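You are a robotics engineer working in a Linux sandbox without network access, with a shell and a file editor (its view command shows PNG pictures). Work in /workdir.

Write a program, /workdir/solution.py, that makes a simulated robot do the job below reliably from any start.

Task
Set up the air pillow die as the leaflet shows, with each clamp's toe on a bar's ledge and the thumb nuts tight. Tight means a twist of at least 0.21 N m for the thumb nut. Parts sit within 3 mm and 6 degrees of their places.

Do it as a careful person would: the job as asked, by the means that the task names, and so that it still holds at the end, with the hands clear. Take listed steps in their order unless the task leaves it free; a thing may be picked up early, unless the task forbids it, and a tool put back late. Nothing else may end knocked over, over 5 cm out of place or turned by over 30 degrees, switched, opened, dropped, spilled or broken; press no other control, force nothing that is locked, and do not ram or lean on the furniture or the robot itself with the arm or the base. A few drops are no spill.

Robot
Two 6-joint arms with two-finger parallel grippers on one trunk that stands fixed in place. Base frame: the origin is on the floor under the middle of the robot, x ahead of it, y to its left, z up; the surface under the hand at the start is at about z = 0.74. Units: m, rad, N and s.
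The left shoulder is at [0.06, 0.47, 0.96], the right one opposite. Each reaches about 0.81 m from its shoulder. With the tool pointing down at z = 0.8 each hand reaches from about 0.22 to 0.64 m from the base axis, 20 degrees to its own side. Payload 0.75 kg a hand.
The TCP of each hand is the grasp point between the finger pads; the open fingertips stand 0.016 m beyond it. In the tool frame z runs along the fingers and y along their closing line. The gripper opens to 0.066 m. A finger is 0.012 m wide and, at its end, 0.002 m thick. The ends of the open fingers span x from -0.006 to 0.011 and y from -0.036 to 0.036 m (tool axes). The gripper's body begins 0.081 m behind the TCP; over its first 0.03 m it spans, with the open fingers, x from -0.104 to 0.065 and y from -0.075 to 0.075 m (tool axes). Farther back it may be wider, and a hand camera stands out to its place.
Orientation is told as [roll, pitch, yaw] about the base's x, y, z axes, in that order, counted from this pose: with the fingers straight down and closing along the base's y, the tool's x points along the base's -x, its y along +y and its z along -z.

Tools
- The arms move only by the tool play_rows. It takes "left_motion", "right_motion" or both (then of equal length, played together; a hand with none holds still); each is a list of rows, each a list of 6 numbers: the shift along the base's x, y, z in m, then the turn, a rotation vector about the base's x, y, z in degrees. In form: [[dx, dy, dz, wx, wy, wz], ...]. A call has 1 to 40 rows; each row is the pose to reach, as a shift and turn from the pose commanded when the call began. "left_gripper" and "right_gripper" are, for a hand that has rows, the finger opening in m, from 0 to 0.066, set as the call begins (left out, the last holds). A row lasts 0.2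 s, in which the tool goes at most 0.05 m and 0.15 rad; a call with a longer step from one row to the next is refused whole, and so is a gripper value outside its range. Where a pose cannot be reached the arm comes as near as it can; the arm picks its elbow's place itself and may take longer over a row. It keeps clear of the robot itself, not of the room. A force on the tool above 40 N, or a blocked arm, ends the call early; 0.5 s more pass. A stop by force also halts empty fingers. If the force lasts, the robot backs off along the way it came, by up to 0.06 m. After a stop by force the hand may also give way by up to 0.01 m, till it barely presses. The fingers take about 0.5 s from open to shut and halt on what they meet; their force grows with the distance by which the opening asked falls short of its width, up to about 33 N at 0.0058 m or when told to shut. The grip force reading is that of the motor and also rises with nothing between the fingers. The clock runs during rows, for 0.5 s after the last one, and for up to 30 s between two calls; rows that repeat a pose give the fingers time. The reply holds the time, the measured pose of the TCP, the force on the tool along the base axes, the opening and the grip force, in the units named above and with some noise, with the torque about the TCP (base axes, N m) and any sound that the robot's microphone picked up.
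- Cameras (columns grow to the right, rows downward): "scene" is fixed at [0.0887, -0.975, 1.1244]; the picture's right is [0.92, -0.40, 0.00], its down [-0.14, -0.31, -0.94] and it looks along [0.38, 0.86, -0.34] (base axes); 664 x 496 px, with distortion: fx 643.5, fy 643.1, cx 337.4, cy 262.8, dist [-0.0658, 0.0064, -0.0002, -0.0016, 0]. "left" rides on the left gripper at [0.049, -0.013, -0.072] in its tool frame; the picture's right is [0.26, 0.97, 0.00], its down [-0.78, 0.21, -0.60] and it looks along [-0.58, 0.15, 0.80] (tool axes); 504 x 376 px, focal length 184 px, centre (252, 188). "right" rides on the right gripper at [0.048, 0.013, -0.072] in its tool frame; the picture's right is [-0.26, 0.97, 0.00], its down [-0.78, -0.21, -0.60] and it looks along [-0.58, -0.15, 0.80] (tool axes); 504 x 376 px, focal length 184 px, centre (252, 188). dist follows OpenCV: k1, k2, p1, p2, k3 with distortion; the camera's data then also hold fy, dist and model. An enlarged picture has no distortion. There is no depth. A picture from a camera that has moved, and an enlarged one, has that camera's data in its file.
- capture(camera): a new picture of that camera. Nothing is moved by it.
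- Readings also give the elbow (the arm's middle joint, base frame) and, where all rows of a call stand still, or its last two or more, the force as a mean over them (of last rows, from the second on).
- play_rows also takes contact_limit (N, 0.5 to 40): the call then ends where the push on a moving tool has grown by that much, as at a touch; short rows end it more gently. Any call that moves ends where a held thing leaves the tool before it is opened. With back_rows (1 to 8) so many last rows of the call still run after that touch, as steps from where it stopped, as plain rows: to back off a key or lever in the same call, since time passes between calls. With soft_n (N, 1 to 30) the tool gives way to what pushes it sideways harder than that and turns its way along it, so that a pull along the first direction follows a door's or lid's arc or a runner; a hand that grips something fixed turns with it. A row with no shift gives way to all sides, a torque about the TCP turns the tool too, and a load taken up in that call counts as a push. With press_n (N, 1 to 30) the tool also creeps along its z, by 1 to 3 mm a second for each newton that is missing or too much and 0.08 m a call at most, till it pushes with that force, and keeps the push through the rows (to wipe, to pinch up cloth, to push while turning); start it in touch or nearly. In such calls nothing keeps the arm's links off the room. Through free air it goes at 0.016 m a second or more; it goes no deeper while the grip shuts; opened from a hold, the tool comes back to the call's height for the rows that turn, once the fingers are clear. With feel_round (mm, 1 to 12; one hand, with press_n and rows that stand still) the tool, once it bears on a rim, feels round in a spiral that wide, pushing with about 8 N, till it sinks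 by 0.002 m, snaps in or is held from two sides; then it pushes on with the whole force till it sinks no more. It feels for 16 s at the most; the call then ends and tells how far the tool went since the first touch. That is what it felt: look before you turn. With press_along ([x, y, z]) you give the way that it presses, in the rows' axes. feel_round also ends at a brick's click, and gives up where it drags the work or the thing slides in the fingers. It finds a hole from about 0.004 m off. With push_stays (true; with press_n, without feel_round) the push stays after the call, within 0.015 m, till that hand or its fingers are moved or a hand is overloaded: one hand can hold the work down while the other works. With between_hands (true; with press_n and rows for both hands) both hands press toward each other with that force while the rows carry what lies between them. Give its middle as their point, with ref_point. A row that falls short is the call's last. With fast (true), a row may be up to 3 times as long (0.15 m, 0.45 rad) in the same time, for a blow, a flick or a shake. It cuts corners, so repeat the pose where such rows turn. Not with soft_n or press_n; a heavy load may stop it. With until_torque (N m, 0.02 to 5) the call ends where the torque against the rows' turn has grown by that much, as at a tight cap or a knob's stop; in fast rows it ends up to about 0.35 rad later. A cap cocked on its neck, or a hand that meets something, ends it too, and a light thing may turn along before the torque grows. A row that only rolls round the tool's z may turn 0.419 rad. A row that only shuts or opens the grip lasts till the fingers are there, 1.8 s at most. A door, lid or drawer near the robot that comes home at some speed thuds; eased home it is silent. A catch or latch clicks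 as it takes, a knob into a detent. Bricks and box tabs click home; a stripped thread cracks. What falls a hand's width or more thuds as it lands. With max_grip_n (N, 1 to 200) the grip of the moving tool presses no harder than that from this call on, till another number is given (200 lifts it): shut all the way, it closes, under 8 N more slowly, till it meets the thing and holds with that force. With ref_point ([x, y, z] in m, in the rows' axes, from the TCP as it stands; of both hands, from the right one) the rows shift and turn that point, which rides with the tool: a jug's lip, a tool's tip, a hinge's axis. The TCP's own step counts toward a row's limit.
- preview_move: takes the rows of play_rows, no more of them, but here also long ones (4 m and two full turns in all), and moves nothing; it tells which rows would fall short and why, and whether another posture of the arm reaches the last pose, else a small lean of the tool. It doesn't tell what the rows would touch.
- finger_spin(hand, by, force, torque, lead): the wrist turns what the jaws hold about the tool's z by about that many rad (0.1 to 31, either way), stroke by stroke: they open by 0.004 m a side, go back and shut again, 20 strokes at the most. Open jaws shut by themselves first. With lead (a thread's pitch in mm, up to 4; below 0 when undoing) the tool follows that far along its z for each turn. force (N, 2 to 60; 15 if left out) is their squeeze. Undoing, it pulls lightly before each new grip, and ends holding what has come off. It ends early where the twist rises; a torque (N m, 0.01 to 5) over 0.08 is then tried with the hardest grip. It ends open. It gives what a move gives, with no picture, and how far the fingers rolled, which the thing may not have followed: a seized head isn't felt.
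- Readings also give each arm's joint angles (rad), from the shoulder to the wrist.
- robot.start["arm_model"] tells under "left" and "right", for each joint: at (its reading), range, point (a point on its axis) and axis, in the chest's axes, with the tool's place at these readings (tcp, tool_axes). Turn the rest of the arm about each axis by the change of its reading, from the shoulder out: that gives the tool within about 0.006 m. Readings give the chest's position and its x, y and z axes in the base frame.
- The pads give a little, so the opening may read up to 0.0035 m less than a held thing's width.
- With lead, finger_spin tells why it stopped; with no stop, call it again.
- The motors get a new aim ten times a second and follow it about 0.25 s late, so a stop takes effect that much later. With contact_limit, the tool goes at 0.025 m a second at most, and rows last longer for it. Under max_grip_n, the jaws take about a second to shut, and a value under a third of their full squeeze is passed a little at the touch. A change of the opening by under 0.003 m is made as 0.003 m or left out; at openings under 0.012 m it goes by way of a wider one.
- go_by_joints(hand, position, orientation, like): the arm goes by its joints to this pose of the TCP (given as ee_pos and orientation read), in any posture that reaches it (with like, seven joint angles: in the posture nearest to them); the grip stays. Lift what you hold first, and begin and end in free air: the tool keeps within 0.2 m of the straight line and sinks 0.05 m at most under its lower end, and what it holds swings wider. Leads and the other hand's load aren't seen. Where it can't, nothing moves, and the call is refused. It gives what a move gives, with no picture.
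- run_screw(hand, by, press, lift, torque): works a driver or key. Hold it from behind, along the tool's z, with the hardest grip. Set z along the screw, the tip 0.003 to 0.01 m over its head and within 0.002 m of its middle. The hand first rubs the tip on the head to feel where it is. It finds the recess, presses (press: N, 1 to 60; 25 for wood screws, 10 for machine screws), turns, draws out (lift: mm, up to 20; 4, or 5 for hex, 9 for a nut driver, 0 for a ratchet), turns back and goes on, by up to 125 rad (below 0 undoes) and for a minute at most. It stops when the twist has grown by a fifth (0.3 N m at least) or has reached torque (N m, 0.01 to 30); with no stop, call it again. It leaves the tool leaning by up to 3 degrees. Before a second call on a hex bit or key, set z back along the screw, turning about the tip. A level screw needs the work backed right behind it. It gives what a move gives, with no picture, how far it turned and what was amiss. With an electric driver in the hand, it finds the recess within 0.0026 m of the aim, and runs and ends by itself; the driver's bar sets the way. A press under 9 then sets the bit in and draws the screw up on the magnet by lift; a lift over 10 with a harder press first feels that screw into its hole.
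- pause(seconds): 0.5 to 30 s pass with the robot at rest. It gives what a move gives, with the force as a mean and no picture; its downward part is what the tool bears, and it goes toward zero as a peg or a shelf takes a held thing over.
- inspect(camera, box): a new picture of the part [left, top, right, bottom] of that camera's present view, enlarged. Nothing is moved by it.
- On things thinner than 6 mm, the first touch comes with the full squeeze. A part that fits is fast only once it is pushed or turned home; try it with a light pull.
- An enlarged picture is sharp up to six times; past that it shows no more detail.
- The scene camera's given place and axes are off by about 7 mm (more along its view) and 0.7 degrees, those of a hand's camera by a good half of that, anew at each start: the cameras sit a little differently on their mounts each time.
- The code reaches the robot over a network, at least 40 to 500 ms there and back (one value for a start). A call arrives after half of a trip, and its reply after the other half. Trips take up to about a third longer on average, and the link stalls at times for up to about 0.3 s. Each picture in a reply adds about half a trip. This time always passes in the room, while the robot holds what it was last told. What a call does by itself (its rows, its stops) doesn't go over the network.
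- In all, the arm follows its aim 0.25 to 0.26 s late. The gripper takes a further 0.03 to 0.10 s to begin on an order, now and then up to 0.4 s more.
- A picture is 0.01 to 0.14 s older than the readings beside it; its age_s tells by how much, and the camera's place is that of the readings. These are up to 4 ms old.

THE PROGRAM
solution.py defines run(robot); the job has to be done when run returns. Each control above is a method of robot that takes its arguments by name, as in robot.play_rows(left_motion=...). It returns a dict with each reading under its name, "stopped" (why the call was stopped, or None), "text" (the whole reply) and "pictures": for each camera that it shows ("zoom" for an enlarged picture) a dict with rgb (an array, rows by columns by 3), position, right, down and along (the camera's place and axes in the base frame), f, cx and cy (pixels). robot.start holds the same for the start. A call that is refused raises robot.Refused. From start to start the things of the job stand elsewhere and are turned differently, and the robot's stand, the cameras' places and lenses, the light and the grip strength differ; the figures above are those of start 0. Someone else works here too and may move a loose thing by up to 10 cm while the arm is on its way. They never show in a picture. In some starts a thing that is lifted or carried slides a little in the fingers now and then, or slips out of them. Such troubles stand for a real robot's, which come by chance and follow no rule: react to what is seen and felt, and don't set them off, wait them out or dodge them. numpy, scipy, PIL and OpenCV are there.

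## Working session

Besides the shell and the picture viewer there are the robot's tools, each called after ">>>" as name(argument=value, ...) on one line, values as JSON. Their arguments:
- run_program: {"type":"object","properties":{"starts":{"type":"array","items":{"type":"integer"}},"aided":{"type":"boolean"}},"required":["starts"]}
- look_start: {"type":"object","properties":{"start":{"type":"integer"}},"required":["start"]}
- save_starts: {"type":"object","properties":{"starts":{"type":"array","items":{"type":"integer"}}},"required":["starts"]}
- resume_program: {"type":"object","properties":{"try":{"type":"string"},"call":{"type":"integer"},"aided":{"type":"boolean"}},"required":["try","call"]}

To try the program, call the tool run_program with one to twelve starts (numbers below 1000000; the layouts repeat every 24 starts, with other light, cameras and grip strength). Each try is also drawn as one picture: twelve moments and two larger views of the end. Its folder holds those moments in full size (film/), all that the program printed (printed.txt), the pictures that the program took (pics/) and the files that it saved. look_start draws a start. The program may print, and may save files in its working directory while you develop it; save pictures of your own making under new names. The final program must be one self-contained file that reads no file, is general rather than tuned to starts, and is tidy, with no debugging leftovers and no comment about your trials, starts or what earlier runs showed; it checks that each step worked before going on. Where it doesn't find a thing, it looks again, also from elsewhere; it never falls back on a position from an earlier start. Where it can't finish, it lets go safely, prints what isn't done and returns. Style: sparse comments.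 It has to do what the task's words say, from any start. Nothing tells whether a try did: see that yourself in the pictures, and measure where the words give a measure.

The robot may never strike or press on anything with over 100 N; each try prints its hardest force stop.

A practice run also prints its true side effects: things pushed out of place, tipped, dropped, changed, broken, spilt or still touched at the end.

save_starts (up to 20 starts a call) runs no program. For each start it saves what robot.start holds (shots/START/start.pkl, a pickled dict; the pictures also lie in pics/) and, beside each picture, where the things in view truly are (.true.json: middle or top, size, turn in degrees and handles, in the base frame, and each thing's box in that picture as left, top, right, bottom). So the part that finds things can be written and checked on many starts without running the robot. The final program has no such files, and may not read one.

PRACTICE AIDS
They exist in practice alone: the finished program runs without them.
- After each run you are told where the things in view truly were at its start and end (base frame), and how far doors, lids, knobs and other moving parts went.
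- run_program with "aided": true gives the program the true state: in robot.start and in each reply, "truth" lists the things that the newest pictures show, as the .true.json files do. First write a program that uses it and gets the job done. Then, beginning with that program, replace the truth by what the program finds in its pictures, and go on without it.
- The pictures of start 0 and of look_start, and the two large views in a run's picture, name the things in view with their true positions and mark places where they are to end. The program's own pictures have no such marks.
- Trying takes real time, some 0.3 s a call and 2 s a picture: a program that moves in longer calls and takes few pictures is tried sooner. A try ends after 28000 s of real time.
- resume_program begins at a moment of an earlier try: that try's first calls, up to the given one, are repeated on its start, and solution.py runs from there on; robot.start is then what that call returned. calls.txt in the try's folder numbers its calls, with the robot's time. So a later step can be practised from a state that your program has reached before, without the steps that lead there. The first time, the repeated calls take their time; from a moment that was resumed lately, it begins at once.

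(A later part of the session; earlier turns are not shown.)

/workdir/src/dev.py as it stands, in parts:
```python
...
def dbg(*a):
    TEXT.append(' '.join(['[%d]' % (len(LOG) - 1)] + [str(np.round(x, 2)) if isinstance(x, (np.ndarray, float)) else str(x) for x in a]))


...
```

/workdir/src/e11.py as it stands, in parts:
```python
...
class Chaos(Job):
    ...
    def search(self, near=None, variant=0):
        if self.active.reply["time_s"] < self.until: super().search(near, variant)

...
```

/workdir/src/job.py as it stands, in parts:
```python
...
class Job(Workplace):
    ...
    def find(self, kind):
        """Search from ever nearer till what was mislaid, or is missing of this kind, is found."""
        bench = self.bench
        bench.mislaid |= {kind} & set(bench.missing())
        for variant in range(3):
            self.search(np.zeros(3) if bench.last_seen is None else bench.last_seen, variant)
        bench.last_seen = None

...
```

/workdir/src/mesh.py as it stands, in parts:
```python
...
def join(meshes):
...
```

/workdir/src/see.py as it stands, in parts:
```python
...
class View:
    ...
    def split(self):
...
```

>>> run_program(starts=[49,50,51,52,53,55,56,58,59,62,63,64])

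```text
start 49: the program ran to its end; ended at 1267 s after 801 calls; force stops 0; side effects: none; picture: runs/026_start49/film.png
truly, at the start (base frame, m): corner electrode middle [0.672, 0.356, 0.756], turned -139.0 degrees; corner electrode middle [0.534, 0.408, 0.756], turned 151.0 degrees; corner electrode middle [0.515, 0.523, 0.756], turned 56.0 degrees; corner electrode middle [0.612, 0.243, 0.756], turned -129.0 degrees; long bar electrode middle [0.365, 0.527, 0.756], turned 76.0 degrees; toe clamp middle [0.466, -0.201, 0.745], turned -77.0 degrees; short bar electrode middle [0.314, 0.308, 0.756], turned -118.0 degrees; toe clamp middle [0.464, -0.108, 0.745], turned 10.0 degrees; long bar electrode middle [0.247, 0.141, 0.756], turned 50.0 degrees; toe clamp middle [0.34, -0.306, 0.745], turned 74.0 degrees; short bar electrode middle [0.343, 0.407, 0.756], turned 130.0 degrees; toe clamp middle [0.259, 0.041, 0.745], turned -114.0 degrees; valve ring electrode middle [0.365, -0.132, 0.753], turned 55.0 degrees; spot electrode middle [0.246, -0.06, 0.753], turned 157.0 degrees; spot electrode middle [0.506, -0.281, 0.753], turned 47.0 degrees; thumb nut middle [0.628, -0.354, 0.747], turned -10.0 degrees
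truly, at the end (base frame, m): corner electrode middle [0.672, 0.356, 0.756], turned -139.0 degrees; corner electrode middle [0.369, 0.019, 0.766], turned -180.0 degrees; corner electrode middle [0.369, 0.181, 0.766], turned 90.0 degrees; long bar electrode middle [0.357, 0.099, 0.766], turned 90.0 degrees; toe clamp middle [0.466, -0.201, 0.745], turned -77.0 degrees; short bar electrode middle [0.42, 0.193, 0.766], turned 0.0 degrees; toe clamp middle [0.464, -0.108, 0.745], turned 10.0 degrees; long bar electrode middle [0.247, 0.141, 0.756], turned 50.0 degrees; toe clamp middle [0.42, 0.222, 0.761], turned 0.0 degrees; short bar electrode middle [0.343, 0.407, 0.756], turned 130.0 degrees; toe clamp middle [0.328, 0.099, 0.761], turned 90.0 degrees; valve ring electrode middle [0.421, 0.14, 0.769], turned 47.0 degrees; spot electrode middle [0.42, 0.088, 0.769], turned -112.0 degrees; spot electrode middle [0.506, -0.281, 0.753], turned 47.0 degrees; thumb nut middle [0.628, -0.354, 0.747], turned -10.0 degrees; thumb nut middle [0.318, 0.1, 0.777], turned -57.0 degrees
ring ok 144; spot ok 100; corner ok 58; corner ok 105; long ok 156; short ok 137; clamp ok 62; clamp ok 90; nut ok 168; nut ok 119
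calls 802 real 1484 cpu 213

start 50: the program ran to its end; ended at 1650 s after 981 calls; force stops 0; side effects: none; picture: runs/026_start50/film.png
truly, at the start (base frame, m): corner electrode middle [0.351, 0.131, 0.756], turned 166.0 degrees; corner electrode middle [0.671, 0.248, 0.756], turned -144.0 degrees; corner electrode middle [0.606, 0.326, 0.756], turned 35.0 degrees; corner electrode middle [0.684, 0.369, 0.756], turned -63.0 degrees; long bar electrode middle [0.452, 0.412, 0.756], turned -91.0 degrees; toe clamp middle [0.337, -0.046, 0.745], turned 79.0 degrees; short bar electrode middle [0.545, 0.283, 0.756], turned 85.0 degrees; toe clamp middle [0.689, -0.298, 0.745], turned 90.0 degrees; long bar electrode middle [0.395, 0.213, 0.756], turned -163.0 degrees; toe clamp middle [0.415, -0.341, 0.745], turned -79.0 degrees; short bar electrode middle [0.345, 0.026, 0.756], turned -115.0 degrees; toe clamp middle [0.552, -0.455, 0.745], turned 78.0 degrees; valve ring electrode middle [0.383, -0.21, 0.753], turned -32.0 degrees; spot electrode middle [0.371, -0.129, 0.753], turned -179.0 degrees; spot electrode middle [0.576, -0.222, 0.753], turned -125.0 degrees; thumb nut middle [0.676, -0.393, 0.747], turned -101.0 degrees
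truly, at the end (base frame, m): corner electrode middle [0.468, 0.081, 0.766], turned 91.0 degrees; corner electrode middle [0.469, -0.082, 0.766], turned -180.0 degrees; corner electrode middle [0.606, 0.326, 0.756], turned 35.0 degrees; corner electrode middle [0.684, 0.369, 0.756], turned -63.0 degrees; long bar electrode middle [0.458, -0.001, 0.766], turned 90.0 degrees; toe clamp middle [0.52, 0.122, 0.761], turned 0.0 degrees; short bar electrode middle [0.545, 0.283, 0.756], turned 85.0 degrees; toe clamp middle [0.689, -0.298, 0.745], turned 90.0 degrees; long bar electrode middle [0.395, 0.213, 0.756], turned -163.0 degrees; toe clamp middle [0.415, -0.341, 0.745], turned -79.0 degrees; short bar electrode middle [0.52, 0.093, 0.766], turned 0.0 degrees; toe clamp middle [0.348, 0.048, 0.745], turned 10.0 degrees; valve ring electrode middle [0.52, 0.04, 0.769], turned -178.0 degrees; spot electrode middle [0.371, -0.129, 0.753], turned -179.0 degrees; spot electrode middle [0.52, -0.012, 0.769], turned -135.0 degrees; thumb nut middle [0.52, 0.137, 0.777], turned -22.0 degrees
ring ok 102; spot ok 70; corner ok 69; corner ok 155; long ok 166; short ok 102; clamp FAIL 302; clamp ok 152; nut ok 70; nut FAIL 302
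calls 982 real 1722 cpu 228

start 51: the program ran to its end; ended at 1557 s after 949 calls; force stops 0; side effects: none; picture: runs/026_start51/film.png
truly, at the start (base frame, m): corner electrode middle [0.697, 0.234, 0.756], turned -84.0 degrees; corner electrode middle [0.668, 0.148, 0.756], turned 137.0 degrees; corner electrode middle [0.587, 0.199, 0.756], turned 75.0 degrees; corner electrode middle [0.578, 0.377, 0.756], turned 73.0 degrees; long bar electrode middle [0.36, 0.182, 0.756], turned -37.0 degrees; toe clamp middle [0.433, -0.231, 0.745], turned -118.0 degrees; short bar electrode middle [0.412, 0.386, 0.756], turned -164.0 degrees; toe clamp middle [0.337, -0.181, 0.745], turned 172.0 degrees; long bar electrode middle [0.469, 0.184, 0.756], turned -106.0 degrees; toe clamp middle [0.741, -0.325, 0.745], turned 134.0 degrees; short bar electrode middle [0.626, 0.268, 0.756], turned -151.0 degrees; toe clamp middle [0.501, -0.255, 0.745], turned -6.0 degrees; valve ring electrode middle [0.513, -0.329, 0.753], turned -81.0 degrees; spot electrode middle [0.335, -0.341, 0.753], turned -72.0 degrees; spot electrode middle [0.577, -0.247, 0.753], turned -133.0 degrees; thumb nut middle [0.468, -0.445, 0.747], turned -67.0 degrees
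truly, at the end (base frame, m): corner electrode middle [0.697, 0.234, 0.756], turned -84.0 degrees; corner electrode middle [0.668, 0.148, 0.756], turned 137.0 degrees; corner electrode middle [0.469, -0.132, 0.766], turned -179.0 degrees; corner electrode middle [0.468, 0.031, 0.766], turned 91.0 degrees; long bar electrode middle [0.457, -0.05, 0.766], turned 90.0 degrees; toe clamp middle [0.433, -0.231, 0.745], turned -120.0 degrees; short bar electrode middle [0.518, 0.043, 0.766], turned 0.0 degrees; toe clamp middle [0.427, -0.051, 0.761], turned -90.0 degrees; long bar electrode middle [0.471, 0.184, 0.756], turned -104.0 degrees; short bar electrode middle [0.627, 0.268, 0.756], turned -150.0 degrees; toe clamp middle [0.519, 0.072, 0.761], turned 0.0 degrees; valve ring electrode middle [0.521, -0.01, 0.769], turned -21.0 degrees; spot electrode middle [0.335, -0.341, 0.753], turned -72.0 degrees; spot electrode middle [0.52, -0.062, 0.769], turned 129.0 degrees; thumb nut middle [0.52, 0.082, 0.773], turned 156.0 degrees; thumb nut middle [0.537, -0.447, 0.747], turned 163.0 degrees
ring ok 69; spot ok 267; corner ok 115; corner ok 110; long ok 164; short ok 114; clamp ok 108; clamp ok 153; nut ok 117; nut ok 136
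calls 950 real 1653 cpu 215

start 52: the program ran to its end; ended at 1638 s after 1010 calls; force stops 0; side effects: none; picture: runs/026_start52/film.png
truly, at the start (base frame, m): corner electrode middle [0.454, 0.237, 0.756], turned -90.0 degrees; corner electrode middle [0.61, 0.018, 0.756], turned -4.0 degrees; corner electrode middle [0.673, 0.158, 0.756], turned 118.0 degrees; corner electrode middle [0.392, 0.253, 0.756], turned 98.0 degrees; long bar electrode middle [0.254, 0.096, 0.756], turned -82.0 degrees; toe clamp middle [0.479, -0.312, 0.745], turned -110.0 degrees; short bar electrode middle [0.34, 0.158, 0.756], turned -63.0 degrees; toe clamp middle [0.423, -0.537, 0.745], turned -20.0 degrees; long bar electrode middle [0.536, 0.174, 0.756], turned -92.0 degrees; toe clamp middle [0.288, -0.312, 0.745], turned -111.0 degrees; short bar electrode middle [0.407, 0.137, 0.756], turned -139.0 degrees; toe clamp middle [0.266, -0.47, 0.745], turned 118.0 degrees; valve ring electrode middle [0.597, -0.209, 0.753], turned -21.0 degrees; spot electrode middle [0.25, -0.075, 0.753], turned 106.0 degrees; spot electrode middle [0.42, -0.435, 0.753], turned -53.0 degrees; thumb nut middle [0.551, -0.287, 0.747], turned -77.0 degrees
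truly, at the end (base frame, m): corner electrode middle [0.37, -0.181, 0.766], turned -180.0 degrees; corner electrode middle [0.61, 0.018, 0.756], turned -4.0 degrees; corner electrode middle [0.673, 0.158, 0.756], turned 118.0 degrees; corner electrode middle [0.366, -0.022, 0.766], turned 99.0 degrees; long bar electrode middle [0.254, 0.096, 0.756], turned -82.0 degrees; toe clamp middle [0.328, -0.1, 0.761], turned 91.0 degrees; short bar electrode middle [0.335, 0.172, 0.756], turned -130.0 degrees; toe clamp middle [0.415, -0.516, 0.745], turned -33.0 degrees; long bar electrode middle [0.458, -0.044, 0.765], turned -68.0 degrees; toe clamp middle [0.42, 0.022, 0.769], turned 1.0 degrees; short bar electrode middle [0.334, 0.108, 0.756], turned -170.0 degrees; toe clamp middle [0.266, -0.47, 0.745], turned 118.0 degrees; valve ring electrode middle [0.419, -0.06, 0.769], turned -5.0 degrees; spot electrode middle [0.25, -0.075, 0.753], turned 106.0 degrees; spot electrode middle [0.42, -0.112, 0.769], turned -54.0 degrees; thumb nut middle [0.423, 0.037, 0.779], turned -125.0 degrees
~~~~~^^^^^^^^^^^^^^^^^^^^^^^^
  File "solution.py", line 1551, in rescue
    for width, room in itertools.product(np.unique(widths[batch]), (0.02, 0.012, 0.007)):
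                                                   ~~~~~~^^^^^^^
IndexError: arrays used as indices must be of integer (or boolean) type

ring ok 50; spot ok 54; corner ok 59; corner ok 140; long FAIL 52; short FAIL 302; clamp ok 80; clamp FAIL 366; nut ok 83; nut FAIL 302
calls 1011 real 1816 cpu 270

start 53: the program ran to its end; ended at 2286 s after 1124 calls; force stops 2, the hardest at 41 N; side effects: none; picture: runs/026_start53/film.png
truly, at the start (base frame, m): corner electrode middle [0.52, 0.468, 0.756], turned 87.0 degrees; corner electrode middle [0.69, 0.098, 0.756], turned -96.0 degrees; corner electrode middle [0.617, 0.266, 0.756], turned -100.0 degrees; corner electrode middle [0.703, 0.2, 0.756], turned 108.0 degrees; long bar electrode middle [0.366, 0.238, 0.756], turned 94.0 degrees; toe clamp middle [0.74, -0.362, 0.745], turned -18.0 degrees; short bar electrode middle [0.588, 0.341, 0.756], turned -97.0 degrees; toe clamp middle [0.593, -0.334, 0.745], turned -14.0 degrees; long bar electrode middle [0.707, 0.378, 0.756], turned -96.0 degrees; toe clamp middle [0.372, 0.009, 0.745], turned 162.0 degrees; short bar electrode middle [0.349, 0.075, 0.756], turned -28.0 degrees; toe clamp middle [0.425, -0.157, 0.745], turned -157.0 degrees; valve ring electrode middle [0.368, -0.368, 0.753], turned 135.0 degrees; spot electrode middle [0.362, -0.14, 0.753], turned -9.0 degrees; spot electrode middle [0.368, -0.094, 0.753], turned -81.0 degrees; thumb nut middle [0.664, -0.135, 0.747], turned -118.0 degrees
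truly, at the end (base frame, m): corner electrode middle [0.469, 0.131, 0.766], turned 91.0 degrees; corner electrode middle [0.69, 0.098, 0.756], turned -96.0 degrees; corner electrode middle [0.468, -0.031, 0.766], turned 180.0 degrees; corner electrode middle [0.703, 0.2, 0.756], turned 108.0 degrees; long bar electrode middle [0.366, 0.238, 0.756], turned 94.0 degrees; toe clamp middle [0.74, -0.362, 0.745], turned -18.0 degrees; short bar electrode middle [0.588, 0.341, 0.756], turned -97.0 degrees; toe clamp middle [0.593, -0.334, 0.745], turned -14.0 degrees; long bar electrode middle [0.484, 0.302, 0.756], turned -129.0 degrees; toe clamp middle [0.435, 0.322, 0.745], turned 150.0 degrees; short bar electrode middle [0.52, 0.143, 0.766], turned 0.0 degrees; toe clamp middle [0.428, 0.049, 0.761], turned 89.0 degrees; valve ring electrode middle [0.52, 0.09, 0.769], turned 113.0 degrees; spot electrode middle [0.359, -0.142, 0.753], turned -6.0 degrees; spot electrode middle [0.52, 0.038, 0.769], turned -76.0 degrees; thumb nut middle [0.664, -0.135, 0.747], turned -118.0 degrees
ring ok 159; spot ok 82; corner ok 74; corner ok 169; long FAIL 311; short ok 207; clamp ok 124; clamp FAIL 309; nut FAIL 304; nut FAIL 302
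calls 1125 real 2064 cpu 262

start 55: the program ran to its end; ended at 2205 s after 1177 calls; force stops 0; side effects: none; picture: runs/026_start55/film.png
truly, at the start (base frame, m): corner electrode middle [0.626, 0.256, 0.756], turned 42.0 degrees; corner electrode middle [0.53, 0.419, 0.756], turned 57.0 degrees; corner electrode middle [0.302, 0.164, 0.756], turned -141.0 degrees; corner electrode middle [0.496, 0.296, 0.756], turned -68.0 degrees; long bar electrode middle [0.3, 0.285, 0.756], turned 80.0 degrees; toe clamp middle [0.554, -0.324, 0.745], turned 73.0 degrees; short bar electrode middle [0.581, 0.179, 0.756], turned 139.0 degrees; toe clamp middle [0.647, -0.391, 0.745], turned 66.0 degrees; long bar electrode middle [0.399, 0.256, 0.756], turned 71.0 degrees; toe clamp middle [0.699, -0.522, 0.745], turned 32.0 degrees; short bar electrode middle [0.645, 0.1, 0.756], turned 39.0 degrees; toe clamp middle [0.46, -0.316, 0.745], turned -122.0 degrees; valve ring electrode middle [0.347, -0.28, 0.753], turned 60.0 degrees; spot electrode middle [0.493, -0.255, 0.753], turned 104.0 degrees; spot electrode middle [0.754, -0.462, 0.753], turned 114.0 degrees; thumb nut middle [0.674, -0.237, 0.747], turned -174.0 degrees
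truly, at the end (base frame, m): corner electrode middle [0.626, 0.256, 0.756], turned 42.0 degrees; corner electrode middle [0.419, -0.132, 0.766], turned -179.0 degrees; corner electrode middle [0.423, 0.034, 0.766], turned 81.0 degrees; corner electrode middle [0.329, 0.054, 0.759], turned 59.0 degrees; long bar electrode middle [0.3, 0.285, 0.756], turned 80.0 degrees; toe clamp middle [0.378, -0.05, 0.761], turned -91.0 degrees; short bar electrode middle [0.427, 0.174, 0.756], turned -90.0 degrees; toe clamp middle [0.647, -0.391, 0.745], turned 66.0 degrees; long bar electrode middle [0.34, -0.273, 0.756], turned 30.0 degrees; toe clamp middle [0.699, -0.522, 0.745], turned 32.0 degrees; short bar electrode middle [0.645, 0.1, 0.756], turned 39.0 degrees; toe clamp middle [0.47, 0.072, 0.761], turned 0.0 degrees; valve ring electrode middle [0.47, -0.01, 0.769], turned -134.0 degrees; spot electrode middle [0.47, -0.062, 0.769], turned 155.0 degrees; thumb nut middle [0.674, -0.237, 0.747], turned -174.0 degrees; thumb nut middle [0.661, -0.111, 0.747], turned -42.0 degrees
ring ok 131; spot ok 121; corner ok 119; corner ok 164; long FAIL 302; short FAIL 324; clamp ok 99; clamp ok 122; nut FAIL 304; nut FAIL 301
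calls 1178 real 2040 cpu 253

start 56: the program ran to its end; ended at 1866 s after 966 calls; force stops 0; side effects: pillow nut on the floor; picture: runs/026_start56/film.png
truly, at the start (base frame, m): corner electrode middle [0.622, 0.353, 0.756], turned 178.0 degrees; corner electrode middle [0.535, 0.305, 0.756], turned -151.0 degrees; corner electrode middle [0.5, 0.38, 0.756], turned -37.0 degrees; corner electrode middle [0.348, 0.476, 0.756], turned -169.0 degrees; long bar electrode middle [0.339, 0.341, 0.756], turned -153.0 degrees; toe clamp middle [0.544, -0.442, 0.745], turned -77.0 degrees; short bar electrode middle [0.442, 0.293, 0.756], turned 63.0 degrees; toe clamp middle [0.296, -0.006, 0.745], turned 97.0 degrees; long bar electrode middle [0.297, 0.191, 0.756], turned -69.0 degrees; toe clamp middle [0.583, -0.245, 0.745], turned -8.0 degrees; short bar electrode middle [0.564, 0.243, 0.756], turned 14.0 degrees; toe clamp middle [0.536, -0.321, 0.745], turned 46.0 degrees; valve ring electrode middle [0.41, -0.272, 0.753], turned 38.0 degrees; spot electrode middle [0.501, -0.222, 0.753], turned -168.0 degrees; spot electrode middle [0.324, -0.18, 0.753], turned -133.0 degrees; thumb nut middle [0.34, -0.289, 0.747], turned -10.0 degrees
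truly, at the end (base frame, m): corner electrode middle [0.622, 0.353, 0.756], turned 178.0 degrees; corner electrode middle [0.419, -0.031, 0.766], turned -180.0 degrees; corner electrode middle [0.5, 0.38, 0.756], turned -37.0 degrees; corner electrode middle [0.418, 0.131, 0.766], turned 90.0 degrees; long bar electrode middle [0.348, 0.275, 0.749], turned -142.0 degrees; toe clamp middle [0.47, 0.171, 0.761], turned 1.0 degrees; short bar electrode middle [0.469, 0.143, 0.766], turned 0.0 degrees; toe clamp middle [0.378, 0.05, 0.761], turned 91.0 degrees; long bar electrode middle [0.407, 0.051, 0.766], turned 90.0 degrees; toe clamp middle [0.583, -0.245, 0.745], turned -8.0 degrees; short bar electrode middle [0.564, 0.243, 0.756], turned 14.0 degrees; toe clamp middle [0.536, -0.321, 0.745], turned 46.0 degrees; valve ring electrode middle [0.469, 0.09, 0.769], turned 32.0 degrees; spot electrode middle [0.47, 0.038, 0.769], turned -70.0 degrees; spot electrode middle [0.324, -0.18, 0.753], turned -133.0 degrees; thumb nut middle [0.34, -0.289, 0.747], turned -10.0 degrees
ring ok 94; spot ok 165; corner ok 163; corner ok 186; long ok 81; short ok 122; clamp ok 160; clamp ok 256; nut ok 136; nut FAIL 311
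calls 967 real 1911 cpu 273

start 58: the program ran to its end; ended at 1882 s after 1125 calls; force stops 0; side effects: none; picture: runs/026_start58/film.png
truly, at the start (base frame, m): corner electrode middle [0.629, 0.349, 0.756], turned 92.0 degrees; corner electrode middle [0.628, 0.056, 0.756], turned -177.0 degrees; corner electrode middle [0.574, 0.437, 0.756], turned 94.0 degrees; corner electrode middle [0.704, 0.352, 0.756], turned -97.0 degrees; long bar electrode middle [0.431, 0.25, 0.756], turned -89.0 degrees; toe clamp middle [0.519, -0.265, 0.745], turned 113.0 degrees; short bar electrode middle [0.386, 0.439, 0.756], turned 93.0 degrees; toe clamp middle [0.513, -0.517, 0.745], turned -66.0 degrees; long bar electrode middle [0.508, 0.263, 0.756], turned 114.0 degrees; toe clamp middle [0.477, -0.185, 0.745], turned -10.0 degrees; short bar electrode middle [0.619, 0.207, 0.756], turned -168.0 degrees; toe clamp middle [0.302, -0.241, 0.745], turned 129.0 degrees; valve ring electrode middle [0.627, -0.257, 0.753], turned 152.0 degrees; spot electrode middle [0.316, 0.007, 0.753], turned -148.0 degrees; spot electrode middle [0.336, -0.294, 0.753], turned 167.0 degrees; thumb nut middle [0.482, -0.448, 0.747], turned -153.0 degrees
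truly, at the end (base frame, m): corner electrode middle [0.629, 0.349, 0.756], turned 92.0 degrees; corner electrode middle [0.628, 0.056, 0.756], turned -177.0 degrees; corner electrode middle [0.419, 0.081, 0.766], turned 90.0 degrees; corner electrode middle [0.419, -0.081, 0.766], turned -180.0 degrees; long bar electrode middle [0.433, 0.253, 0.756], turned -86.0 degrees; toe clamp middle [0.469, 0.122, 0.761], turned 0.0 degrees; short bar electrode middle [0.47, 0.093, 0.766], turned 0.0 degrees; toe clamp middle [0.298, 0.063, 0.745], turned -71.0 degrees; long bar electrode middle [0.407, 0.0, 0.766], turned 90.0 degrees; toe clamp middle [0.477, -0.185, 0.745], turned -10.0 degrees; short bar electrode middle [0.619, 0.207, 0.756], turned -168.0 degrees; toe clamp middle [0.302, -0.241, 0.745], turned 129.0 degrees; valve ring electrode middle [0.47, 0.04, 0.769], turned -134.0 degrees; spot electrode middle [0.47, -0.012, 0.769], turned 68.0 degrees; spot electrode middle [0.336, -0.294, 0.753], turned 167.0 degrees; thumb nut middle [0.47, 0.132, 0.773], turned -135.0 degrees
ring ok 134; spot ok 96; corner ok 137; corner ok 140; long ok 213; short ok 209; clamp FAIL 302; clamp ok 132; nut ok 76; nut ok 255
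calls 1126 real 2028 cpu 324

start 59: the program ran to its end; ended at 1668 s after 1035 calls; force stops 1, the hardest at 52 N; side effects: none; picture: runs/026_start59/film.png
truly, at the start (base frame, m): corner electrode middle [0.616, 0.342, 0.756], turned 3.0 degrees; corner electrode middle [0.498, 0.36, 0.756], turned 8.0 degrees; corner electrode middle [0.478, 0.445, 0.756], turned -82.0 degrees; corner electrode middle [0.603, 0.495, 0.756], turned 60.0 degrees; long bar electrode middle [0.256, 0.204, 0.756], turned 60.0 degrees; toe clamp middle [0.384, -0.393, 0.745], turned -44.0 degrees; short bar electrode middle [0.319, 0.464, 0.756], turned 164.0 degrees; toe clamp middle [0.532, -0.124, 0.745], turned -67.0 degrees; long bar electrode middle [0.365, 0.356, 0.756], turned 134.0 degrees; toe clamp middle [0.272, -0.169, 0.745], turned -159.0 degrees; short bar electrode middle [0.612, 0.08, 0.756], turned -87.0 degrees; toe clamp middle [0.319, -0.281, 0.745], turned 71.0 degrees; valve ring electrode middle [0.268, -0.095, 0.753], turned -83.0 degrees; spot electrode middle [0.484, -0.424, 0.753], turned -101.0 degrees; spot electrode middle [0.574, -0.213, 0.753], turned 162.0 degrees; thumb nut middle [0.262, 0.0, 0.747], turned 1.0 degrees
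truly, at the end (base frame, m): corner electrode middle [0.616, 0.342, 0.756], turned 3.0 degrees; corner electrode middle [0.369, 0.019, 0.766], turned -179.0 degrees; corner electrode middle [0.369, 0.181, 0.766], turned 91.0 degrees; corner electrode middle [0.603, 0.495, 0.756], turned 60.0 degrees; long bar electrode middle [0.256, 0.204, 0.756], turned 60.0 degrees; toe clamp middle [0.377, -0.182, 0.745], turned -43.0 degrees; short bar electrode middle [0.421, 0.193, 0.766], turned 0.0 degrees; toe clamp middle [0.532, -0.124, 0.745], turned -67.0 degrees; long bar electrode middle [0.295, 0.366, 0.745], turned 143.0 degrees; toe clamp middle [0.328, 0.1, 0.761], turned 90.0 degrees; short bar electrode middle [0.612, 0.08, 0.756], turned -87.0 degrees; toe clamp middle [0.428, 0.001, 0.761], turned 78.0 degrees; valve ring electrode middle [0.421, 0.14, 0.769], turned -89.0 degrees; spot electrode middle [0.484, -0.424, 0.753], turned -101.0 degrees; spot electrode middle [0.42, 0.088, 0.769], turned 166.0 degrees; thumb nut middle [0.318, 0.1, 0.777], turned -113.0 degrees
ring ok 94; spot ok 98; corner ok 59; corner ok 168; long FAIL 307; short ok 141; clamp ok 115; clamp FAIL 304; nut ok 87; nut ok 160
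calls 1036 real 1828 cpu 286

start 62: the program ran to its end; ended at 1498 s after 876 calls; force stops 0; side effects: none; picture: runs/026_start62/film.png
truly, at the start (base frame, m): corner electrode middle [0.658, 0.122, 0.756], turned 17.0 degrees; corner electrode middle [0.287, -0.084, 0.756], turned 122.0 degrees; corner electrode middle [0.483, 0.331, 0.756], turned 8.0 degrees; corner electrode middle [0.543, 0.119, 0.756], turned 174.0 degrees; long bar electrode middle [0.296, 0.129, 0.756], turned 64.0 degrees; toe clamp middle [0.296, -0.202, 0.745], turned 46.0 degrees; short bar electrode middle [0.494, 0.242, 0.756], turned 178.0 degrees; toe clamp middle [0.719, -0.333, 0.745], turned 180.0 degrees; long bar electrode middle [0.356, 0.314, 0.756], turned 76.0 degrees; toe clamp middle [0.409, -0.55, 0.745], turned 178.0 degrees; short bar electrode middle [0.47, 0.151, 0.756], turned 140.0 degrees; toe clamp middle [0.475, -0.569, 0.745], turned -24.0 degrees; valve ring electrode middle [0.407, -0.324, 0.753], turned 125.0 degrees; spot electrode middle [0.527, -0.335, 0.753], turned -177.0 degrees; spot electrode middle [0.339, -0.331, 0.753], turned 130.0 degrees; thumb nut middle [0.608, -0.621, 0.747], turned 151.0 degrees
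truly, at the end (base frame, m): corner electrode middle [0.658, 0.122, 0.756], turned 17.0 degrees; corner electrode middle [0.334, -0.061, 0.755], turned 27.0 degrees; corner electrode middle [0.419, -0.182, 0.766], turned -179.0 degrees; corner electrode middle [0.419, -0.019, 0.766], turned 89.0 degrees; long bar electrode middle [0.407, -0.099, 0.766], turned 90.0 degrees; toe clamp middle [0.296, -0.202, 0.745], turned 46.0 degrees; short bar electrode middle [0.469, -0.008, 0.766], turned 0.0 degrees; toe clamp middle [0.719, -0.333, 0.745], turned 180.0 degrees; long bar electrode middle [0.356, 0.314, 0.756], turned 76.0 degrees; toe clamp middle [0.378, -0.099, 0.761], turned 91.0 degrees; short bar electrode middle [0.467, 0.148, 0.756], turned 137.0 degrees; toe clamp middle [0.47, 0.022, 0.761], turned 0.0 degrees; valve ring electrode middle [0.47, -0.06, 0.769], turned 94.0 degrees; spot electrode middle [0.584, -0.3, 0.753], turned -45.0 degrees; spot electrode middle [0.47, -0.112, 0.769], turned 147.0 degrees; thumb nut middle [0.47, 0.032, 0.778], turned -108.0 degrees
ring ok 60; spot ok 57; corner ok 86; corner ok 151; long ok 287; short ok 240; clamp ok 67; clamp ok 178; nut ok 83; nut ok 117
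calls 877 real 1589 cpu 215

start 63: the program ran to its end; ended at 1316 s after 849 calls; force stops 1, the hardest at 40 N; side effects: none; picture: runs/026_start63/film.png
truly, at the start (base frame, m): corner electrode middle [0.699, 0.293, 0.756], turned 90.0 degrees; corner electrode middle [0.399, 0.206, 0.756], turned 173.0 degrees; corner electrode middle [0.623, 0.127, 0.756], turned -162.0 degrees; corner electrode middle [0.482, 0.462, 0.756], turned -160.0 degrees; long bar electrode middle [0.376, 0.313, 0.756], turned 89.0 degrees; toe clamp middle [0.634, -0.085, 0.745], turned -79.0 degrees; short bar electrode middle [0.295, 0.064, 0.756], turned 131.0 degrees; toe clamp middle [0.28, -0.269, 0.745], turned -179.0 degrees; long bar electrode middle [0.541, 0.302, 0.756], turned 127.0 degrees; toe clamp middle [0.281, -0.022, 0.745], turned -26.0 degrees; short bar electrode middle [0.621, 0.402, 0.756], turned -135.0 degrees; toe clamp middle [0.563, -0.311, 0.745], turned 33.0 degrees; valve ring electrode middle [0.395, -0.405, 0.753], turned -53.0 degrees; spot electrode middle [0.324, -0.187, 0.753], turned -71.0 degrees; spot electrode middle [0.617, -0.204, 0.753], turned -47.0 degrees; thumb nut middle [0.631, -0.26, 0.747], turned -5.0 degrees
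truly, at the end (base frame, m): corner electrode middle [0.699, 0.293, 0.756], turned 90.0 degrees; corner electrode middle [0.419, 0.081, 0.766], turned 91.0 degrees; corner electrode middle [0.623, 0.127, 0.756], turned -162.0 degrees; corner electrode middle [0.419, -0.082, 0.766], turned -178.0 degrees; long bar electrode middle [0.376, 0.313, 0.756], turned 89.0 degrees; toe clamp middle [0.634, -0.085, 0.745], turned -79.0 degrees; short bar electrode middle [0.471, 0.092, 0.766], turned 0.0 degrees; toe clamp middle [0.378, 0.0, 0.761], turned 90.0 degrees; long bar electrode middle [0.408, 0.0, 0.766], turned 90.0 degrees; toe clamp middle [0.47, 0.122, 0.761], turned 0.0 degrees; short bar electrode middle [0.621, 0.402, 0.756], turned -135.0 degrees; toe clamp middle [0.563, -0.311, 0.745], turned 33.0 degrees; valve ring electrode middle [0.471, 0.04, 0.769], turned -109.0 degrees; spot electrode middle [0.47, -0.012, 0.769], turned 76.0 degrees; spot electrode middle [0.617, -0.204, 0.753], turned -47.0 degrees; thumb nut middle [0.631, -0.26, 0.747], turned -5.0 degrees
ring ok 54; spot ok 79; corner ok 160; corner ok 55; long ok 151; short ok 169; clamp ok 74; clamp ok 157; nut ok 158; nut ok 125
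calls 850 real 1557 cpu 243

start 64: the program ran to its end; ended at 1625 s after 964 calls; force stops 0; side effects: none; picture: runs/026_start64/film.png
truly, at the start (base frame, m): corner electrode middle [0.717, 0.335, 0.756], turned -47.0 degrees; corner electrode middle [0.297, 0.327, 0.756], turned -2.0 degrees; corner electrode middle [0.779, 0.415, 0.756], turned 84.0 degrees; corner electrode middle [0.654, 0.097, 0.756], turned 105.0 degrees; long bar electrode middle [0.368, 0.288, 0.756], turned 65.0 degrees; toe clamp middle [0.63, -0.042, 0.745], turned 137.0 degrees; short bar electrode middle [0.497, 0.476, 0.756], turned 22.0 degrees; toe clamp middle [0.346, -0.161, 0.745], turned -179.0 degrees; long bar electrode middle [0.513, 0.368, 0.756], turned -58.0 degrees; toe clamp middle [0.356, -0.271, 0.745], turned -178.0 degrees; short bar electrode middle [0.488, 0.266, 0.756], turned 60.0 degrees; toe clamp middle [0.432, -0.182, 0.745], turned -163.0 degrees; valve ring electrode middle [0.695, -0.246, 0.753], turned 6.0 degrees; spot electrode middle [0.303, 0.002, 0.753], turned -72.0 degrees; spot electrode middle [0.301, -0.147, 0.753], turned 29.0 degrees; thumb nut middle [0.508, -0.48, 0.747], turned 169.0 degrees
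truly, at the end (base frame, m): corner electrode middle [0.419, -0.031, 0.766], turned 180.0 degrees; corner electrode middle [0.418, 0.131, 0.766], turned 90.0 degrees; corner electrode middle [0.779, 0.415, 0.756], turned 84.0 degrees; corner electrode middle [0.654, 0.097, 0.756], turned 105.0 degrees; long bar electrode middle [0.411, 0.227, 0.757], turned 84.0 degrees; toe clamp middle [0.63, -0.042, 0.745], turned 137.0 degrees; short bar electrode middle [0.471, 0.142, 0.766], turned 0.0 degrees; toe clamp middle [0.346, -0.16, 0.745], turned -178.0 degrees; long bar electrode middle [0.407, 0.051, 0.766], turned 90.0 degrees; toe clamp middle [0.47, 0.171, 0.761], turned 0.0 degrees; short bar electrode middle [0.488, 0.266, 0.756], turned 60.0 degrees; toe clamp middle [0.378, 0.049, 0.761], turned 90.0 degrees; valve ring electrode middle [0.47, 0.09, 0.769], turned -54.0 degrees; spot electrode middle [0.47, 0.038, 0.769], turned 133.0 degrees; spot electrode middle [0.301, -0.147, 0.753], turned 29.0 degrees; thumb nut middle [0.47, 0.182, 0.778], turned -11.0 degrees
ring ok 151; spot ok 93; corner ok 192; corner ok 141; long ok 71; short ok 96; clamp ok 170; clamp ok 235; nut ok 168; nut ok 123
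calls 965 real 1847 cpu 283
```

```bash
cd /workdir && cp -r src old/src_run026 && cat > tmp/epi.py <<'E'
import sys,re
run=sys.argv[1]; T=open(f'/workdir/runs/{run}/dbg.txt').read().split('\n'); eps=[[]]
for l in T:
    eps[-1].append(l)
    if 'RESULT' in l: eps.append([])
for i in map(int,sys.argv[2:]):
    print('=====',run,i); last=None;n=0; out=[]
    for l in eps[i]:
        l=re.sub(r'\s+',' ',l.replace('np.float64','')); l=re.sub(r'(\d\.\d\d)\d+',r'\1',l); l=re.sub(r'(\d\d+)\.\d*',r'\1',l)
        w=l.split()
        if len(w)<2 or w[1] in('settle','cal','leaflet','params','fingers','along','haul','scene'): continue
        if w[1]=='identify' and w[2]=='None': l=w[0]+'idNone'
        if w[1]=='search': l=w[0]+'search'+l[l.index('[',3):l.index(']',8)+1]
        if w[1]=='seen': l=' '.join(w[:5])
        if w[1] in('inhand','placed'): l=' '.join(w[:4])
        if w[1]=='down': l=' '.join(w[:4])+' z'+l.split('[')[2].split()[2]
        out.append(l[:130])
    s=' '.join(('\n' if re.search('MOVE|CHAOS|RESULT|UPSET',o) else '')+o for o in out)
    print(s[s.find('CHAOS')-8:][:int(__import__('os').environ.get('N',2500))])
E
python tmp/epi.py 026_start50 6 9;  python tmp/epi.py 026_start58 6; python tmp/epi.py 026_start59 4 7
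```

```text
===== 026_start50 6
 
[527] CHAOS clamp [ -0.21 -195 66] [ 0.52 -0.01 0.86] 
[529] UPSET the load has gone [534] identify ('clamp', True) [ -8.2 -193 -10] [-0. 0. -1.] 161 1.68 [534]search[ 6.77 -198 4.95] 
[534] MOVE clamp ('right', False, (10), 18, 0.02, 0) [ -8.2 -193 -10] [-102 0. 0.] 848 [537] seen 0.5 163 0.97 [539] seen 0.57 170 0.95 [543] closed 23 24 [545] inhand 0.62 0.69 [545] PUT False 2.41 (array([-167 , -264, -6.05]), array([ 0., 0., -1.])) [548] inhand 0.69 0.68 [555] identify ('clamp', True) [-171 -256 -11] [ 0. -0. -1.] -59 1.69 [555]search[-172 -256 -11] 
[555] MOVE clamp ('right', False, (9.0), 42, 0.02, 0) [-171 -256 -11] [-102 0. 0.] 885 [558] seen 0.67 188 0.98 [560] seen 0.6 193 0.98 [562] closed 23 24 [564] inhand 0.72 0.69 [564] PUT False 1.69 (array([-169, -260, -2. ]), array([-1., 0., 0.])) [567] inhand 0.7 0.71 [575] identify ('clamp', False) [-171 -254 7.64] [-1. -0.01 0.02] -100 1.67 [575]search[-172 -256 8.] 
[575] MOVE clamp ('right', False, (2.4), 35, 0.02, 0) [-171 -254 7.64] [-102 0. 0.] 920 [578] seen 0.69 166 0.97 [580] seen 0.73 240 0.96 [582] closed 23 24 [584] inhand 0.84 0.74 [584] PUT False 2.48 (array([-179, -217, -14]), array([-0.1 , 0. , 0.99])) [587] inhand 0.82 0.81 [594] identify ('clamp', True) [-172 -224 -10 ] [ 0. 0. -1.] 139 1.67 [594]search[-172 -224 -8.56] 
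[594] MOVE clamp ('right', False, (9.0), 42, 0.02, 0) [-172 -224 -10 ] [-102 0. 0.] 960 [597] seen 0.65 188 0.98 [599] seen 0.7 193 0.97 [601] closed 23 24 [603] inhand 0.66 0.65 [603] PUT False 1.7 (array([-169, -260, -2. ]), array([-1., 0., 0.])) [606] inhand 0.7 0.7 [613] identify ('clamp', True) [-170 -253 8.1 ] [-1. 0. 0.] -58 1.62 [613]search[-172 -256 8.] 
[613] MOVE clamp ('right', False, (2.4), 36, 0.02, 0) [-170 -253 8.1 ] [-102 0. 0.] 999 [616] seen 0.69 166 0.97 [618] seen 0.73 241 0.97 [620] closed 23 24 [622] inhand 0.85 0.84 [622] PUT False 2.47 (array([-179, -217, -14]), array([-0.1 , 0. , 0.99])) [625] inhand 0.8 0.83 [632] identify ('clamp', True) [-172 -223 -10] [ 0. 0. -1.] 139 1.65 [632]search[-172 -224 -8.56] 
[632] MOVE clamp ('right', False, (9.0), 42, 0.02, 0) [-172 -223 -10] [-102 0. 0.] 1039 [635] seen 0.66 188 0.98 [637] seen 0.75 192 0.96 [639] closed 23 24 [641] inhand 0.64 0.67 [641] PUT False 1.7 (array([-169, -260, -2. ]), array([-1., 0., 0.])) [644] inhand 0.7 0.74 [652] identify ('clamp', False) [-172 -253 8.38] [-1. -0.01 0.01] -85 1.68 [652]search[-172 -256 8.] 
[652] MOVE clamp ('right', False, (2.4), 35, 0.02, 0) [-172 -253 8.38] [
===== 026_start50 9
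 
[822] CHAOS nut [ 0.14 -153 47] [-0.35 -0. 0.93] 
[824] UPSET the load has gone [829] identify ('nut', True) [ -38 -186 -9.28] [-0. -0. 1.] -0.0 1.49 [829]search[ 6.66 -152 7. ] 
[829] MOVE nut ('right', False, (2.6), 10, 0.02, 36) [ -38 -186 -9.28] [ 0. 132 10] 1372 [832] seen 0.56 181 0.82 [834] seen 0.5 197 0.75 [837] closed 27 27 [839] inhand 0.62 0.6 [839] PUT False 2.38 (array([-172, -16, -16]), array([0., 0., 1.])) [842] inhand 0.48 0.47 
[846] MOVE nut ('left', True, (1.0), 10, 0.02, -120) [-172 -16 -9.] [ 0. 132 10] 1403 [850] seen 0.49 161 0.81 [852] seen 0.46 194 0.74 [854] closed 27 27 [856] inhand 0.57 0.58 [856] PUT True 0.67 [ 0. -0. 5.2 0. 0. -837] [859] inhand 0.49 0.52 [863] down 0 0.5 z-2.6 [869] placed 0.07 0.17 [872]idNone [873]idNone [876]idNone [877] placed 0.11 0.31 [879]search[ 0.99 133 20] [882]idNone [882]search[ 90 140 -16] [884]search[-30 220 -16] [886]search[-232 174 -6. ] [888]search[248 105 -6. ] [890]search[-110 20 -16] [892]search[-110 260 -16] [895]idNone [895]search[-232 290 -6. ] [897]search[ 41 112 -6. ] [899]search[-233 364 -6. ] [902]search[ 90 -100 -16] [905]search[130 420 -16] [907]search[210 380 -16] [910]search[ -70 -260 -16] [912]search[ 253 -283 -6. ] [915]search[250 500 -16] [919]idNone [919]search[-190 -340 -16] [921]search[ 123 -381 -6. ] [924]search[-190 660 -16] [927]search[ 290 -460 -16] [929]search[ 210 -540 -16] [931]search[-190 -660 -16] [934]search[ 0.99 133 20] [936]search[ 10 60 -16] [938]search[ 90 140 -16] [940]search[-30 220 -16] [942]search[ 90 180 -16] [944]search[-229 122 -6. ] [947]idNone [947]search[130 100 -16] [949]search[-106 45 -6. ] [951]search[ 10 -20 -16] [953]search[ 90 -20 -16] [955]search[267 220 -6. ] [958]idNone [958]search[210 140 -16] [960]search[-37 126 -6. ] [963]idNone [963]search[170 260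 -16] [966]search[ -30 -100 -16] [968]search[ 50 -140 -16] [971]search[ 50 420 -16] [974]search[-110 -140 -16] [977]search[-30 460 -16] [979]search[290 300 -16] [979]search[-190 -180 -16] [979]search[ 210 -180 -16] [979]search[290 380 -16] [979]search[-150 500 -16] [979]search[ 250 -180 -16] [979]search[290 420 -16] [979]search[-110 -260 -16] [979]search[ 210 -220 -16] [979]search[-190 500 -16] [979]search[ 290 -180 -16] [979]search[ 250 -220 -16] [979]search[-150 540 -16] [979]search[ 210 -260 -16] [979]search[-190 540 -16] [979]search[ 50 580 -16] [979]search[ 290 -220 -16] [979]search[-150 -300 -16] [979]search[ 250 -260 -16] [979]search[-190 580 -16] [979]search[ 290 -260 -16] [979]sea
===== 026_start58 6
 
[673] CHAOS clamp [ 4.21 52 53] [-0.59 -0. 0.8 ] 
[675] UPSET the load has gone [680] identify ('clamp', False) [67 67 5.95] [-0.01 0.04 1. ] -10 1.61 [681]idNone [681]search[-8.56 51 4.95] [684]idNone [687]idNone [688] placed 0.88 0.88 [693] placed 0.89 0.89 [699] placed 0.89 0.9 [704] placed 0.86 0.9 [709] placed 0.84 0.76 
[709] MOVE clamp ('left', False, (2.8), 24, 0.02, 0) [67 67 5.95] [-102 0. 0.] 1155 [712] seen 0.45 184 0.98 [714] seen 0.4 208 0.98 [718]idNone [718]search[69 66 5. ] [721]idNone [721]search[ 50 -20 -16] [724]idNone [725] identify ('clamp', True) [67 66 5.1 ] [ 0. -0. -1.] -11 1.67 [726]idNone [726]search[130 140 -16] 
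[726] MOVE clamp ('left', False, (9.2), 36, 0.02, 0) [67 66 5.1 ] [-102 0. 0.] 1187 [729] seen 0.63 208 0.98 [731] seen 0.6 240 0.98 [736] closed 23 24 [738] inhand 0.7 0.7 [738] PUT False 1.55 (array([-131, 202, -1.04]), array([-0.99, -0. , -0.1 ])) [741] inhand 0.79 0.76 [748] identify ('clamp', False) [-128 203 8.78] [-1. 0.01 0.01] 92 1.64 [748]search[-129 208 8.39] 
[748] MOVE clamp ('left', False, (2.4), 35, 0.02, 0) [-128 203 8.78] [-102 0. 0.] 1230 [751] seen 0.71 166 0.96 [753] seen 0.56 243 0.96 [756] closed 23 24 [758] inhand 0.7 0.68 [758] PUT False 2.16 (array([-124, 232, -14]), array([-0.1 , -0. , 0.99])) [761] inhand 0.63 0.71 [768] identify ('clamp', True) [-127 222 -10] [ 0. -0. -1.] 59 1.65 [768]search[-129 224 -8.56] 
[768] MOVE clamp ('left', False, (9.0), 42, 0.02, 0) [-127 222 -10] [-102 0. 0.] 1267 [771] seen 0.65 166 0.98 [773] seen 0.67 170 0.98 [775] closed 23 24 [777] inhand 0.72 0.7 [777] PUT False 1.71 (array([-132, 204, -2. ]), array([-1., 0., 0.])) [780] inhand 0.72 0.73 [787] identify ('clamp', False) [-129 206 8.6 ] [-1. -0.02 0.01] 171 1.67 [787]search[-129 208 8.] 
[787] MOVE clamp ('left', False, (2.5), 41, 0.02, 0) [-129 206 8.6 ] [-102 0. 0.] 1304 [790] seen 0.82 185 0.99 [792] seen 0.81 230 0.97 [795] closed 23 24 [797] inhand 0.72 0.72 [797] PUT False 2.0 (array([-137, 236, -14]), array([-0.1 , 0. , 0.99])) [800] inhand 0.76 0.78 [807] identify ('clamp', True) [-128 240 -10] [ 0. -0. -1.] -160 1.66 [807]search[-129 240 -8.56] 
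[807] MOVE clamp ('left', False, (9.0), 42, 0.02, 0) [-128 240 -10] [-102 0. 0.] 1341 [810] seen 0.65 164 0.98 [812] seen 0.63 170 0.98 [814] closed 23 24 [816] inhand 0.74 0.69 [816] PUT False 1.71 (array([-132, 204, -2. ]), array([-1., 0., 0.])) [819] inhand 0.73 0.74 [826] identify ('clamp', True) [-129 206 8.11] [-1. 0. 0.] -139 1.72 [826]search[-129 
===== 026_start59 4
 
[359] CHAOS long [-68 265 76] [-0. -0.57 0.82] 
[361] UPSET the load has gone [365]search[-53 252 16 ] [368] identify ('long', True) [-108 288 -10] [-0.95 -0. -0.31] 54 1.72 [369]idNone [369]search[-110 289 -6. ] 
[369] MOVE long ('left', False, (10), 42, 0.03, 90) [-108 288 -10] [-60 0. -6.] 564 [372] seen 0.84 233 0.94 [374] seen 0.59 235 0.96 [377] closed 33 32 
[379] MOVE long ('left', False, (10), 36, 0.03, 90) [-108 288 -11] [-60 0. -6.] 583 [382] seen 0.86 233 0.94 [384] seen 0.55 235 0.97 [386] closed 33 32 
[388] MOVE long ('left', False, (10), 36, 0.03, 89) [-109 287 -11] [-60 0. -6.] 594 [391] seen 0.85 232 0.94 [393] seen 0.59 235 0.97 [395] closed 34 32 
[397] MOVE long ('left', False, (10), 36, 0.03, 89) [-110 285 -11] [-60 0. -6.] 605 [400] seen 0.85 232 0.94 [402] seen 0.55 235 0.96 [404] closed 33 32 
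[406] MOVE long ('left', False, (10), 36, 0.03, 89) [-110 284 -11] [-60 0. -6.] 616 [409] seen 0.85 233 0.94 [412] seen 0.62 235 0.96 [414] closed 34 32 
[416] MOVE long ('left', False, (10), 36, 0.03, 89) [-111 283 -11] [-60 0. -6.] 627 [419] seen 0.84 233 0.95 [421] seen 0.54 235 0.97 [423] closed 33 32 
[425] MOVE long ('left', False, (10), 36, 0.03, 89) [-112 282 -11] [-60 0. -6.] 638 [428] seen 0.84 233 0.94 [430] seen 0.6 235 0.97 [433] closed 33 32 
[435] MOVE long ('left', False, (10), 36, 0.03, 89) [-112 282 -11] [-60 0. -6.] 650 [438] seen 0.85 233 0.94 [440] seen 0.59 235 0.97 [442] closed 34 32 
[444] MOVE long ('left', False, (10), 37, 0.03, 88) [-113 281 -11] [-60 0. -6.] 660 [447] seen 0.84 232 0.94 [449] seen 0.61 234 0.97 [451] closed 34 32 
[453] MOVE long ('left', False, (10), 37, 0.03, 88) [-113 280 -11] [-60 0. -6.] 671 [456] seen 0.84 232 0.94 [458] seen 0.57 236 0.97 [461] closed 33 32 
[463] MOVE long ('left', False, (10), 37, 0.03, 88) [-114 279 -11] [-60 0. -6.] 683 [466] seen 0.85 233 0.94 [468] seen 0.59 235 0.97 [470] closed 33 32 
[472] MOVE long ('left', False, (10), 37, 0.03, 88) [-115 279 -11] [-60 0. -6.] 694 [475] seen 0.85 232 0.94 [478] seen 0.61 235 0.97 [480] closed 34 32 
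[482] MOVE long ('left', False, (10), 37, 0.03, 88) [-115 277 -11] [-60 0. -6.] 706 [485] seen 0.83 233 0.94 [487] seen 0.56 235 0.96 [489] closed 33 32 
[491] MOVE long ('left', False, (10), 37, 0.03, 88) [-116 277 -11] [-60 0. -6.] 717 [494] seen 0.85 233 0.94 [496] seen 0.59 235 0.97 [498] closed 34 32 
[500] MOVE long ('left', False, (10), 37, 0.03, 88) [-116 276 -11] [-60 0. -6.] 727 [503] seen 0.85 232 0.94 [505] seen 0.56 235 
===== 026_start59 7
 
[765] CHAOS clamp [ 1.7 -97 50] [-0.25 -0.01 0.97] 
[767] UPSET the load has gone [772]idNone [772]search[ -0.82 -101 4.95] [776]idNone [776]search[-30 -20 -16] [779]idNone [779]search[-110 -60 -16] [783]idNone [784]idNone [784]search[ 10 -220 -16] [787]idNone [787]search[ 130 -100 -16] [790]idNone [790]search[-190 -60 -16] [794]idNone [794]search[ 50 100 -16] [797]search[ 305 -244 -6. ] [801]idNone [801]search[-30 140 -16] [804]search[-150 -380 -16] [806]search[ 85 -533 -6. ] [809]search[-190 300 -16] [811]search[ 10 380 -16] [813]search[250 380 -16] [816]search[ 170 -620 -16] [818]search[-170 -706 -6. ] [821]search[ 50 500 -16] [824]search[ 290 -660 -16] [824] travel room -45 10 [826]search[ -84 -708 -6. ] [829]search[250 660 -16] [832]idNone [832]search[ -0.82 -101 4.95] [835]idNone [835]search[ 50 -100 -16] [839]idNone [839]search[ 10 -180 -16] [843]idNone [843]search[-30 -20 -16] [845]search[-110 -140 -16] [849]idNone [849]search[ 90 -180 -16] [851]search[130 -60 -16] [853]search[ 10 -260 -16] [856]search[-110 20 -16] [860]idNone [860]search[-150 -180 -16] [863]search[ 50 60 -16] [867]idNone [867]search[-222 -270 -6. ] [870]search[130 20 -16] [872]search[ 90 60 -16] [875]search[ 285 -234 -6. ] [878]search[-190 60 -16] [880]search[-70 140 -16] [883]search[-110 -380 -16] [883]search[ -70 -420 -16] [883]search[ -70 -460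 -16] [883]search[ 250 -380 -16] [883]search[ 290 -340 -16] [883]search[ 210 -420 -16] [883]search[ 290 -380 -16] [883]search[ 250 -420 -16] [883]search[ 210 -460 -16] [883]search[ 290 -420 -16] [883]search[ 250 -460 -16] [883]search[250 260 -16] [883]search[-190 -500 -16] [883]search[-190 300 -16] [883]search[ 50 340 -16] [883]search[ 210 -500 -16] [883]search[ 90 340 -16] [883]search[130 340 -16] [883]search[ 290 -460 -16] [883]search[-150 340 -16] [883]search[ 170 -540 -16] [883]search[ 250 -500 -16] [883]search[170 340 -16] [883]search[250 300 -16] [883]search[-190 -540 -16] [883]search[ 10 -580 -16] [883]search[ -30 -580 -16] [883]search[-190 340 -16] [883]search[ 50 -580 -16] [883]search[-30 380 -16] [883]search[ 50 380 -16] [883]search[ 210 -540 -16] [883]search[-70 380 -16] [883]search[ 90 -580 -16] [883]search[210 340 -16] [883]search[ 90 380 -16] [883]search[ 290 -500 -16] [883]search[-110 380 -16] [883]search[290 300 -16] [883]search[ 130 -580 -16] [883]search[130 380 -16] [883]search[-150 -580 -16] [883]search[-150 380 -16] [883]search[ 250 -540 -16] [883]search[250 340 -16] [883]search[ 170 -580 -16] [883]search[170 380 -16]
```

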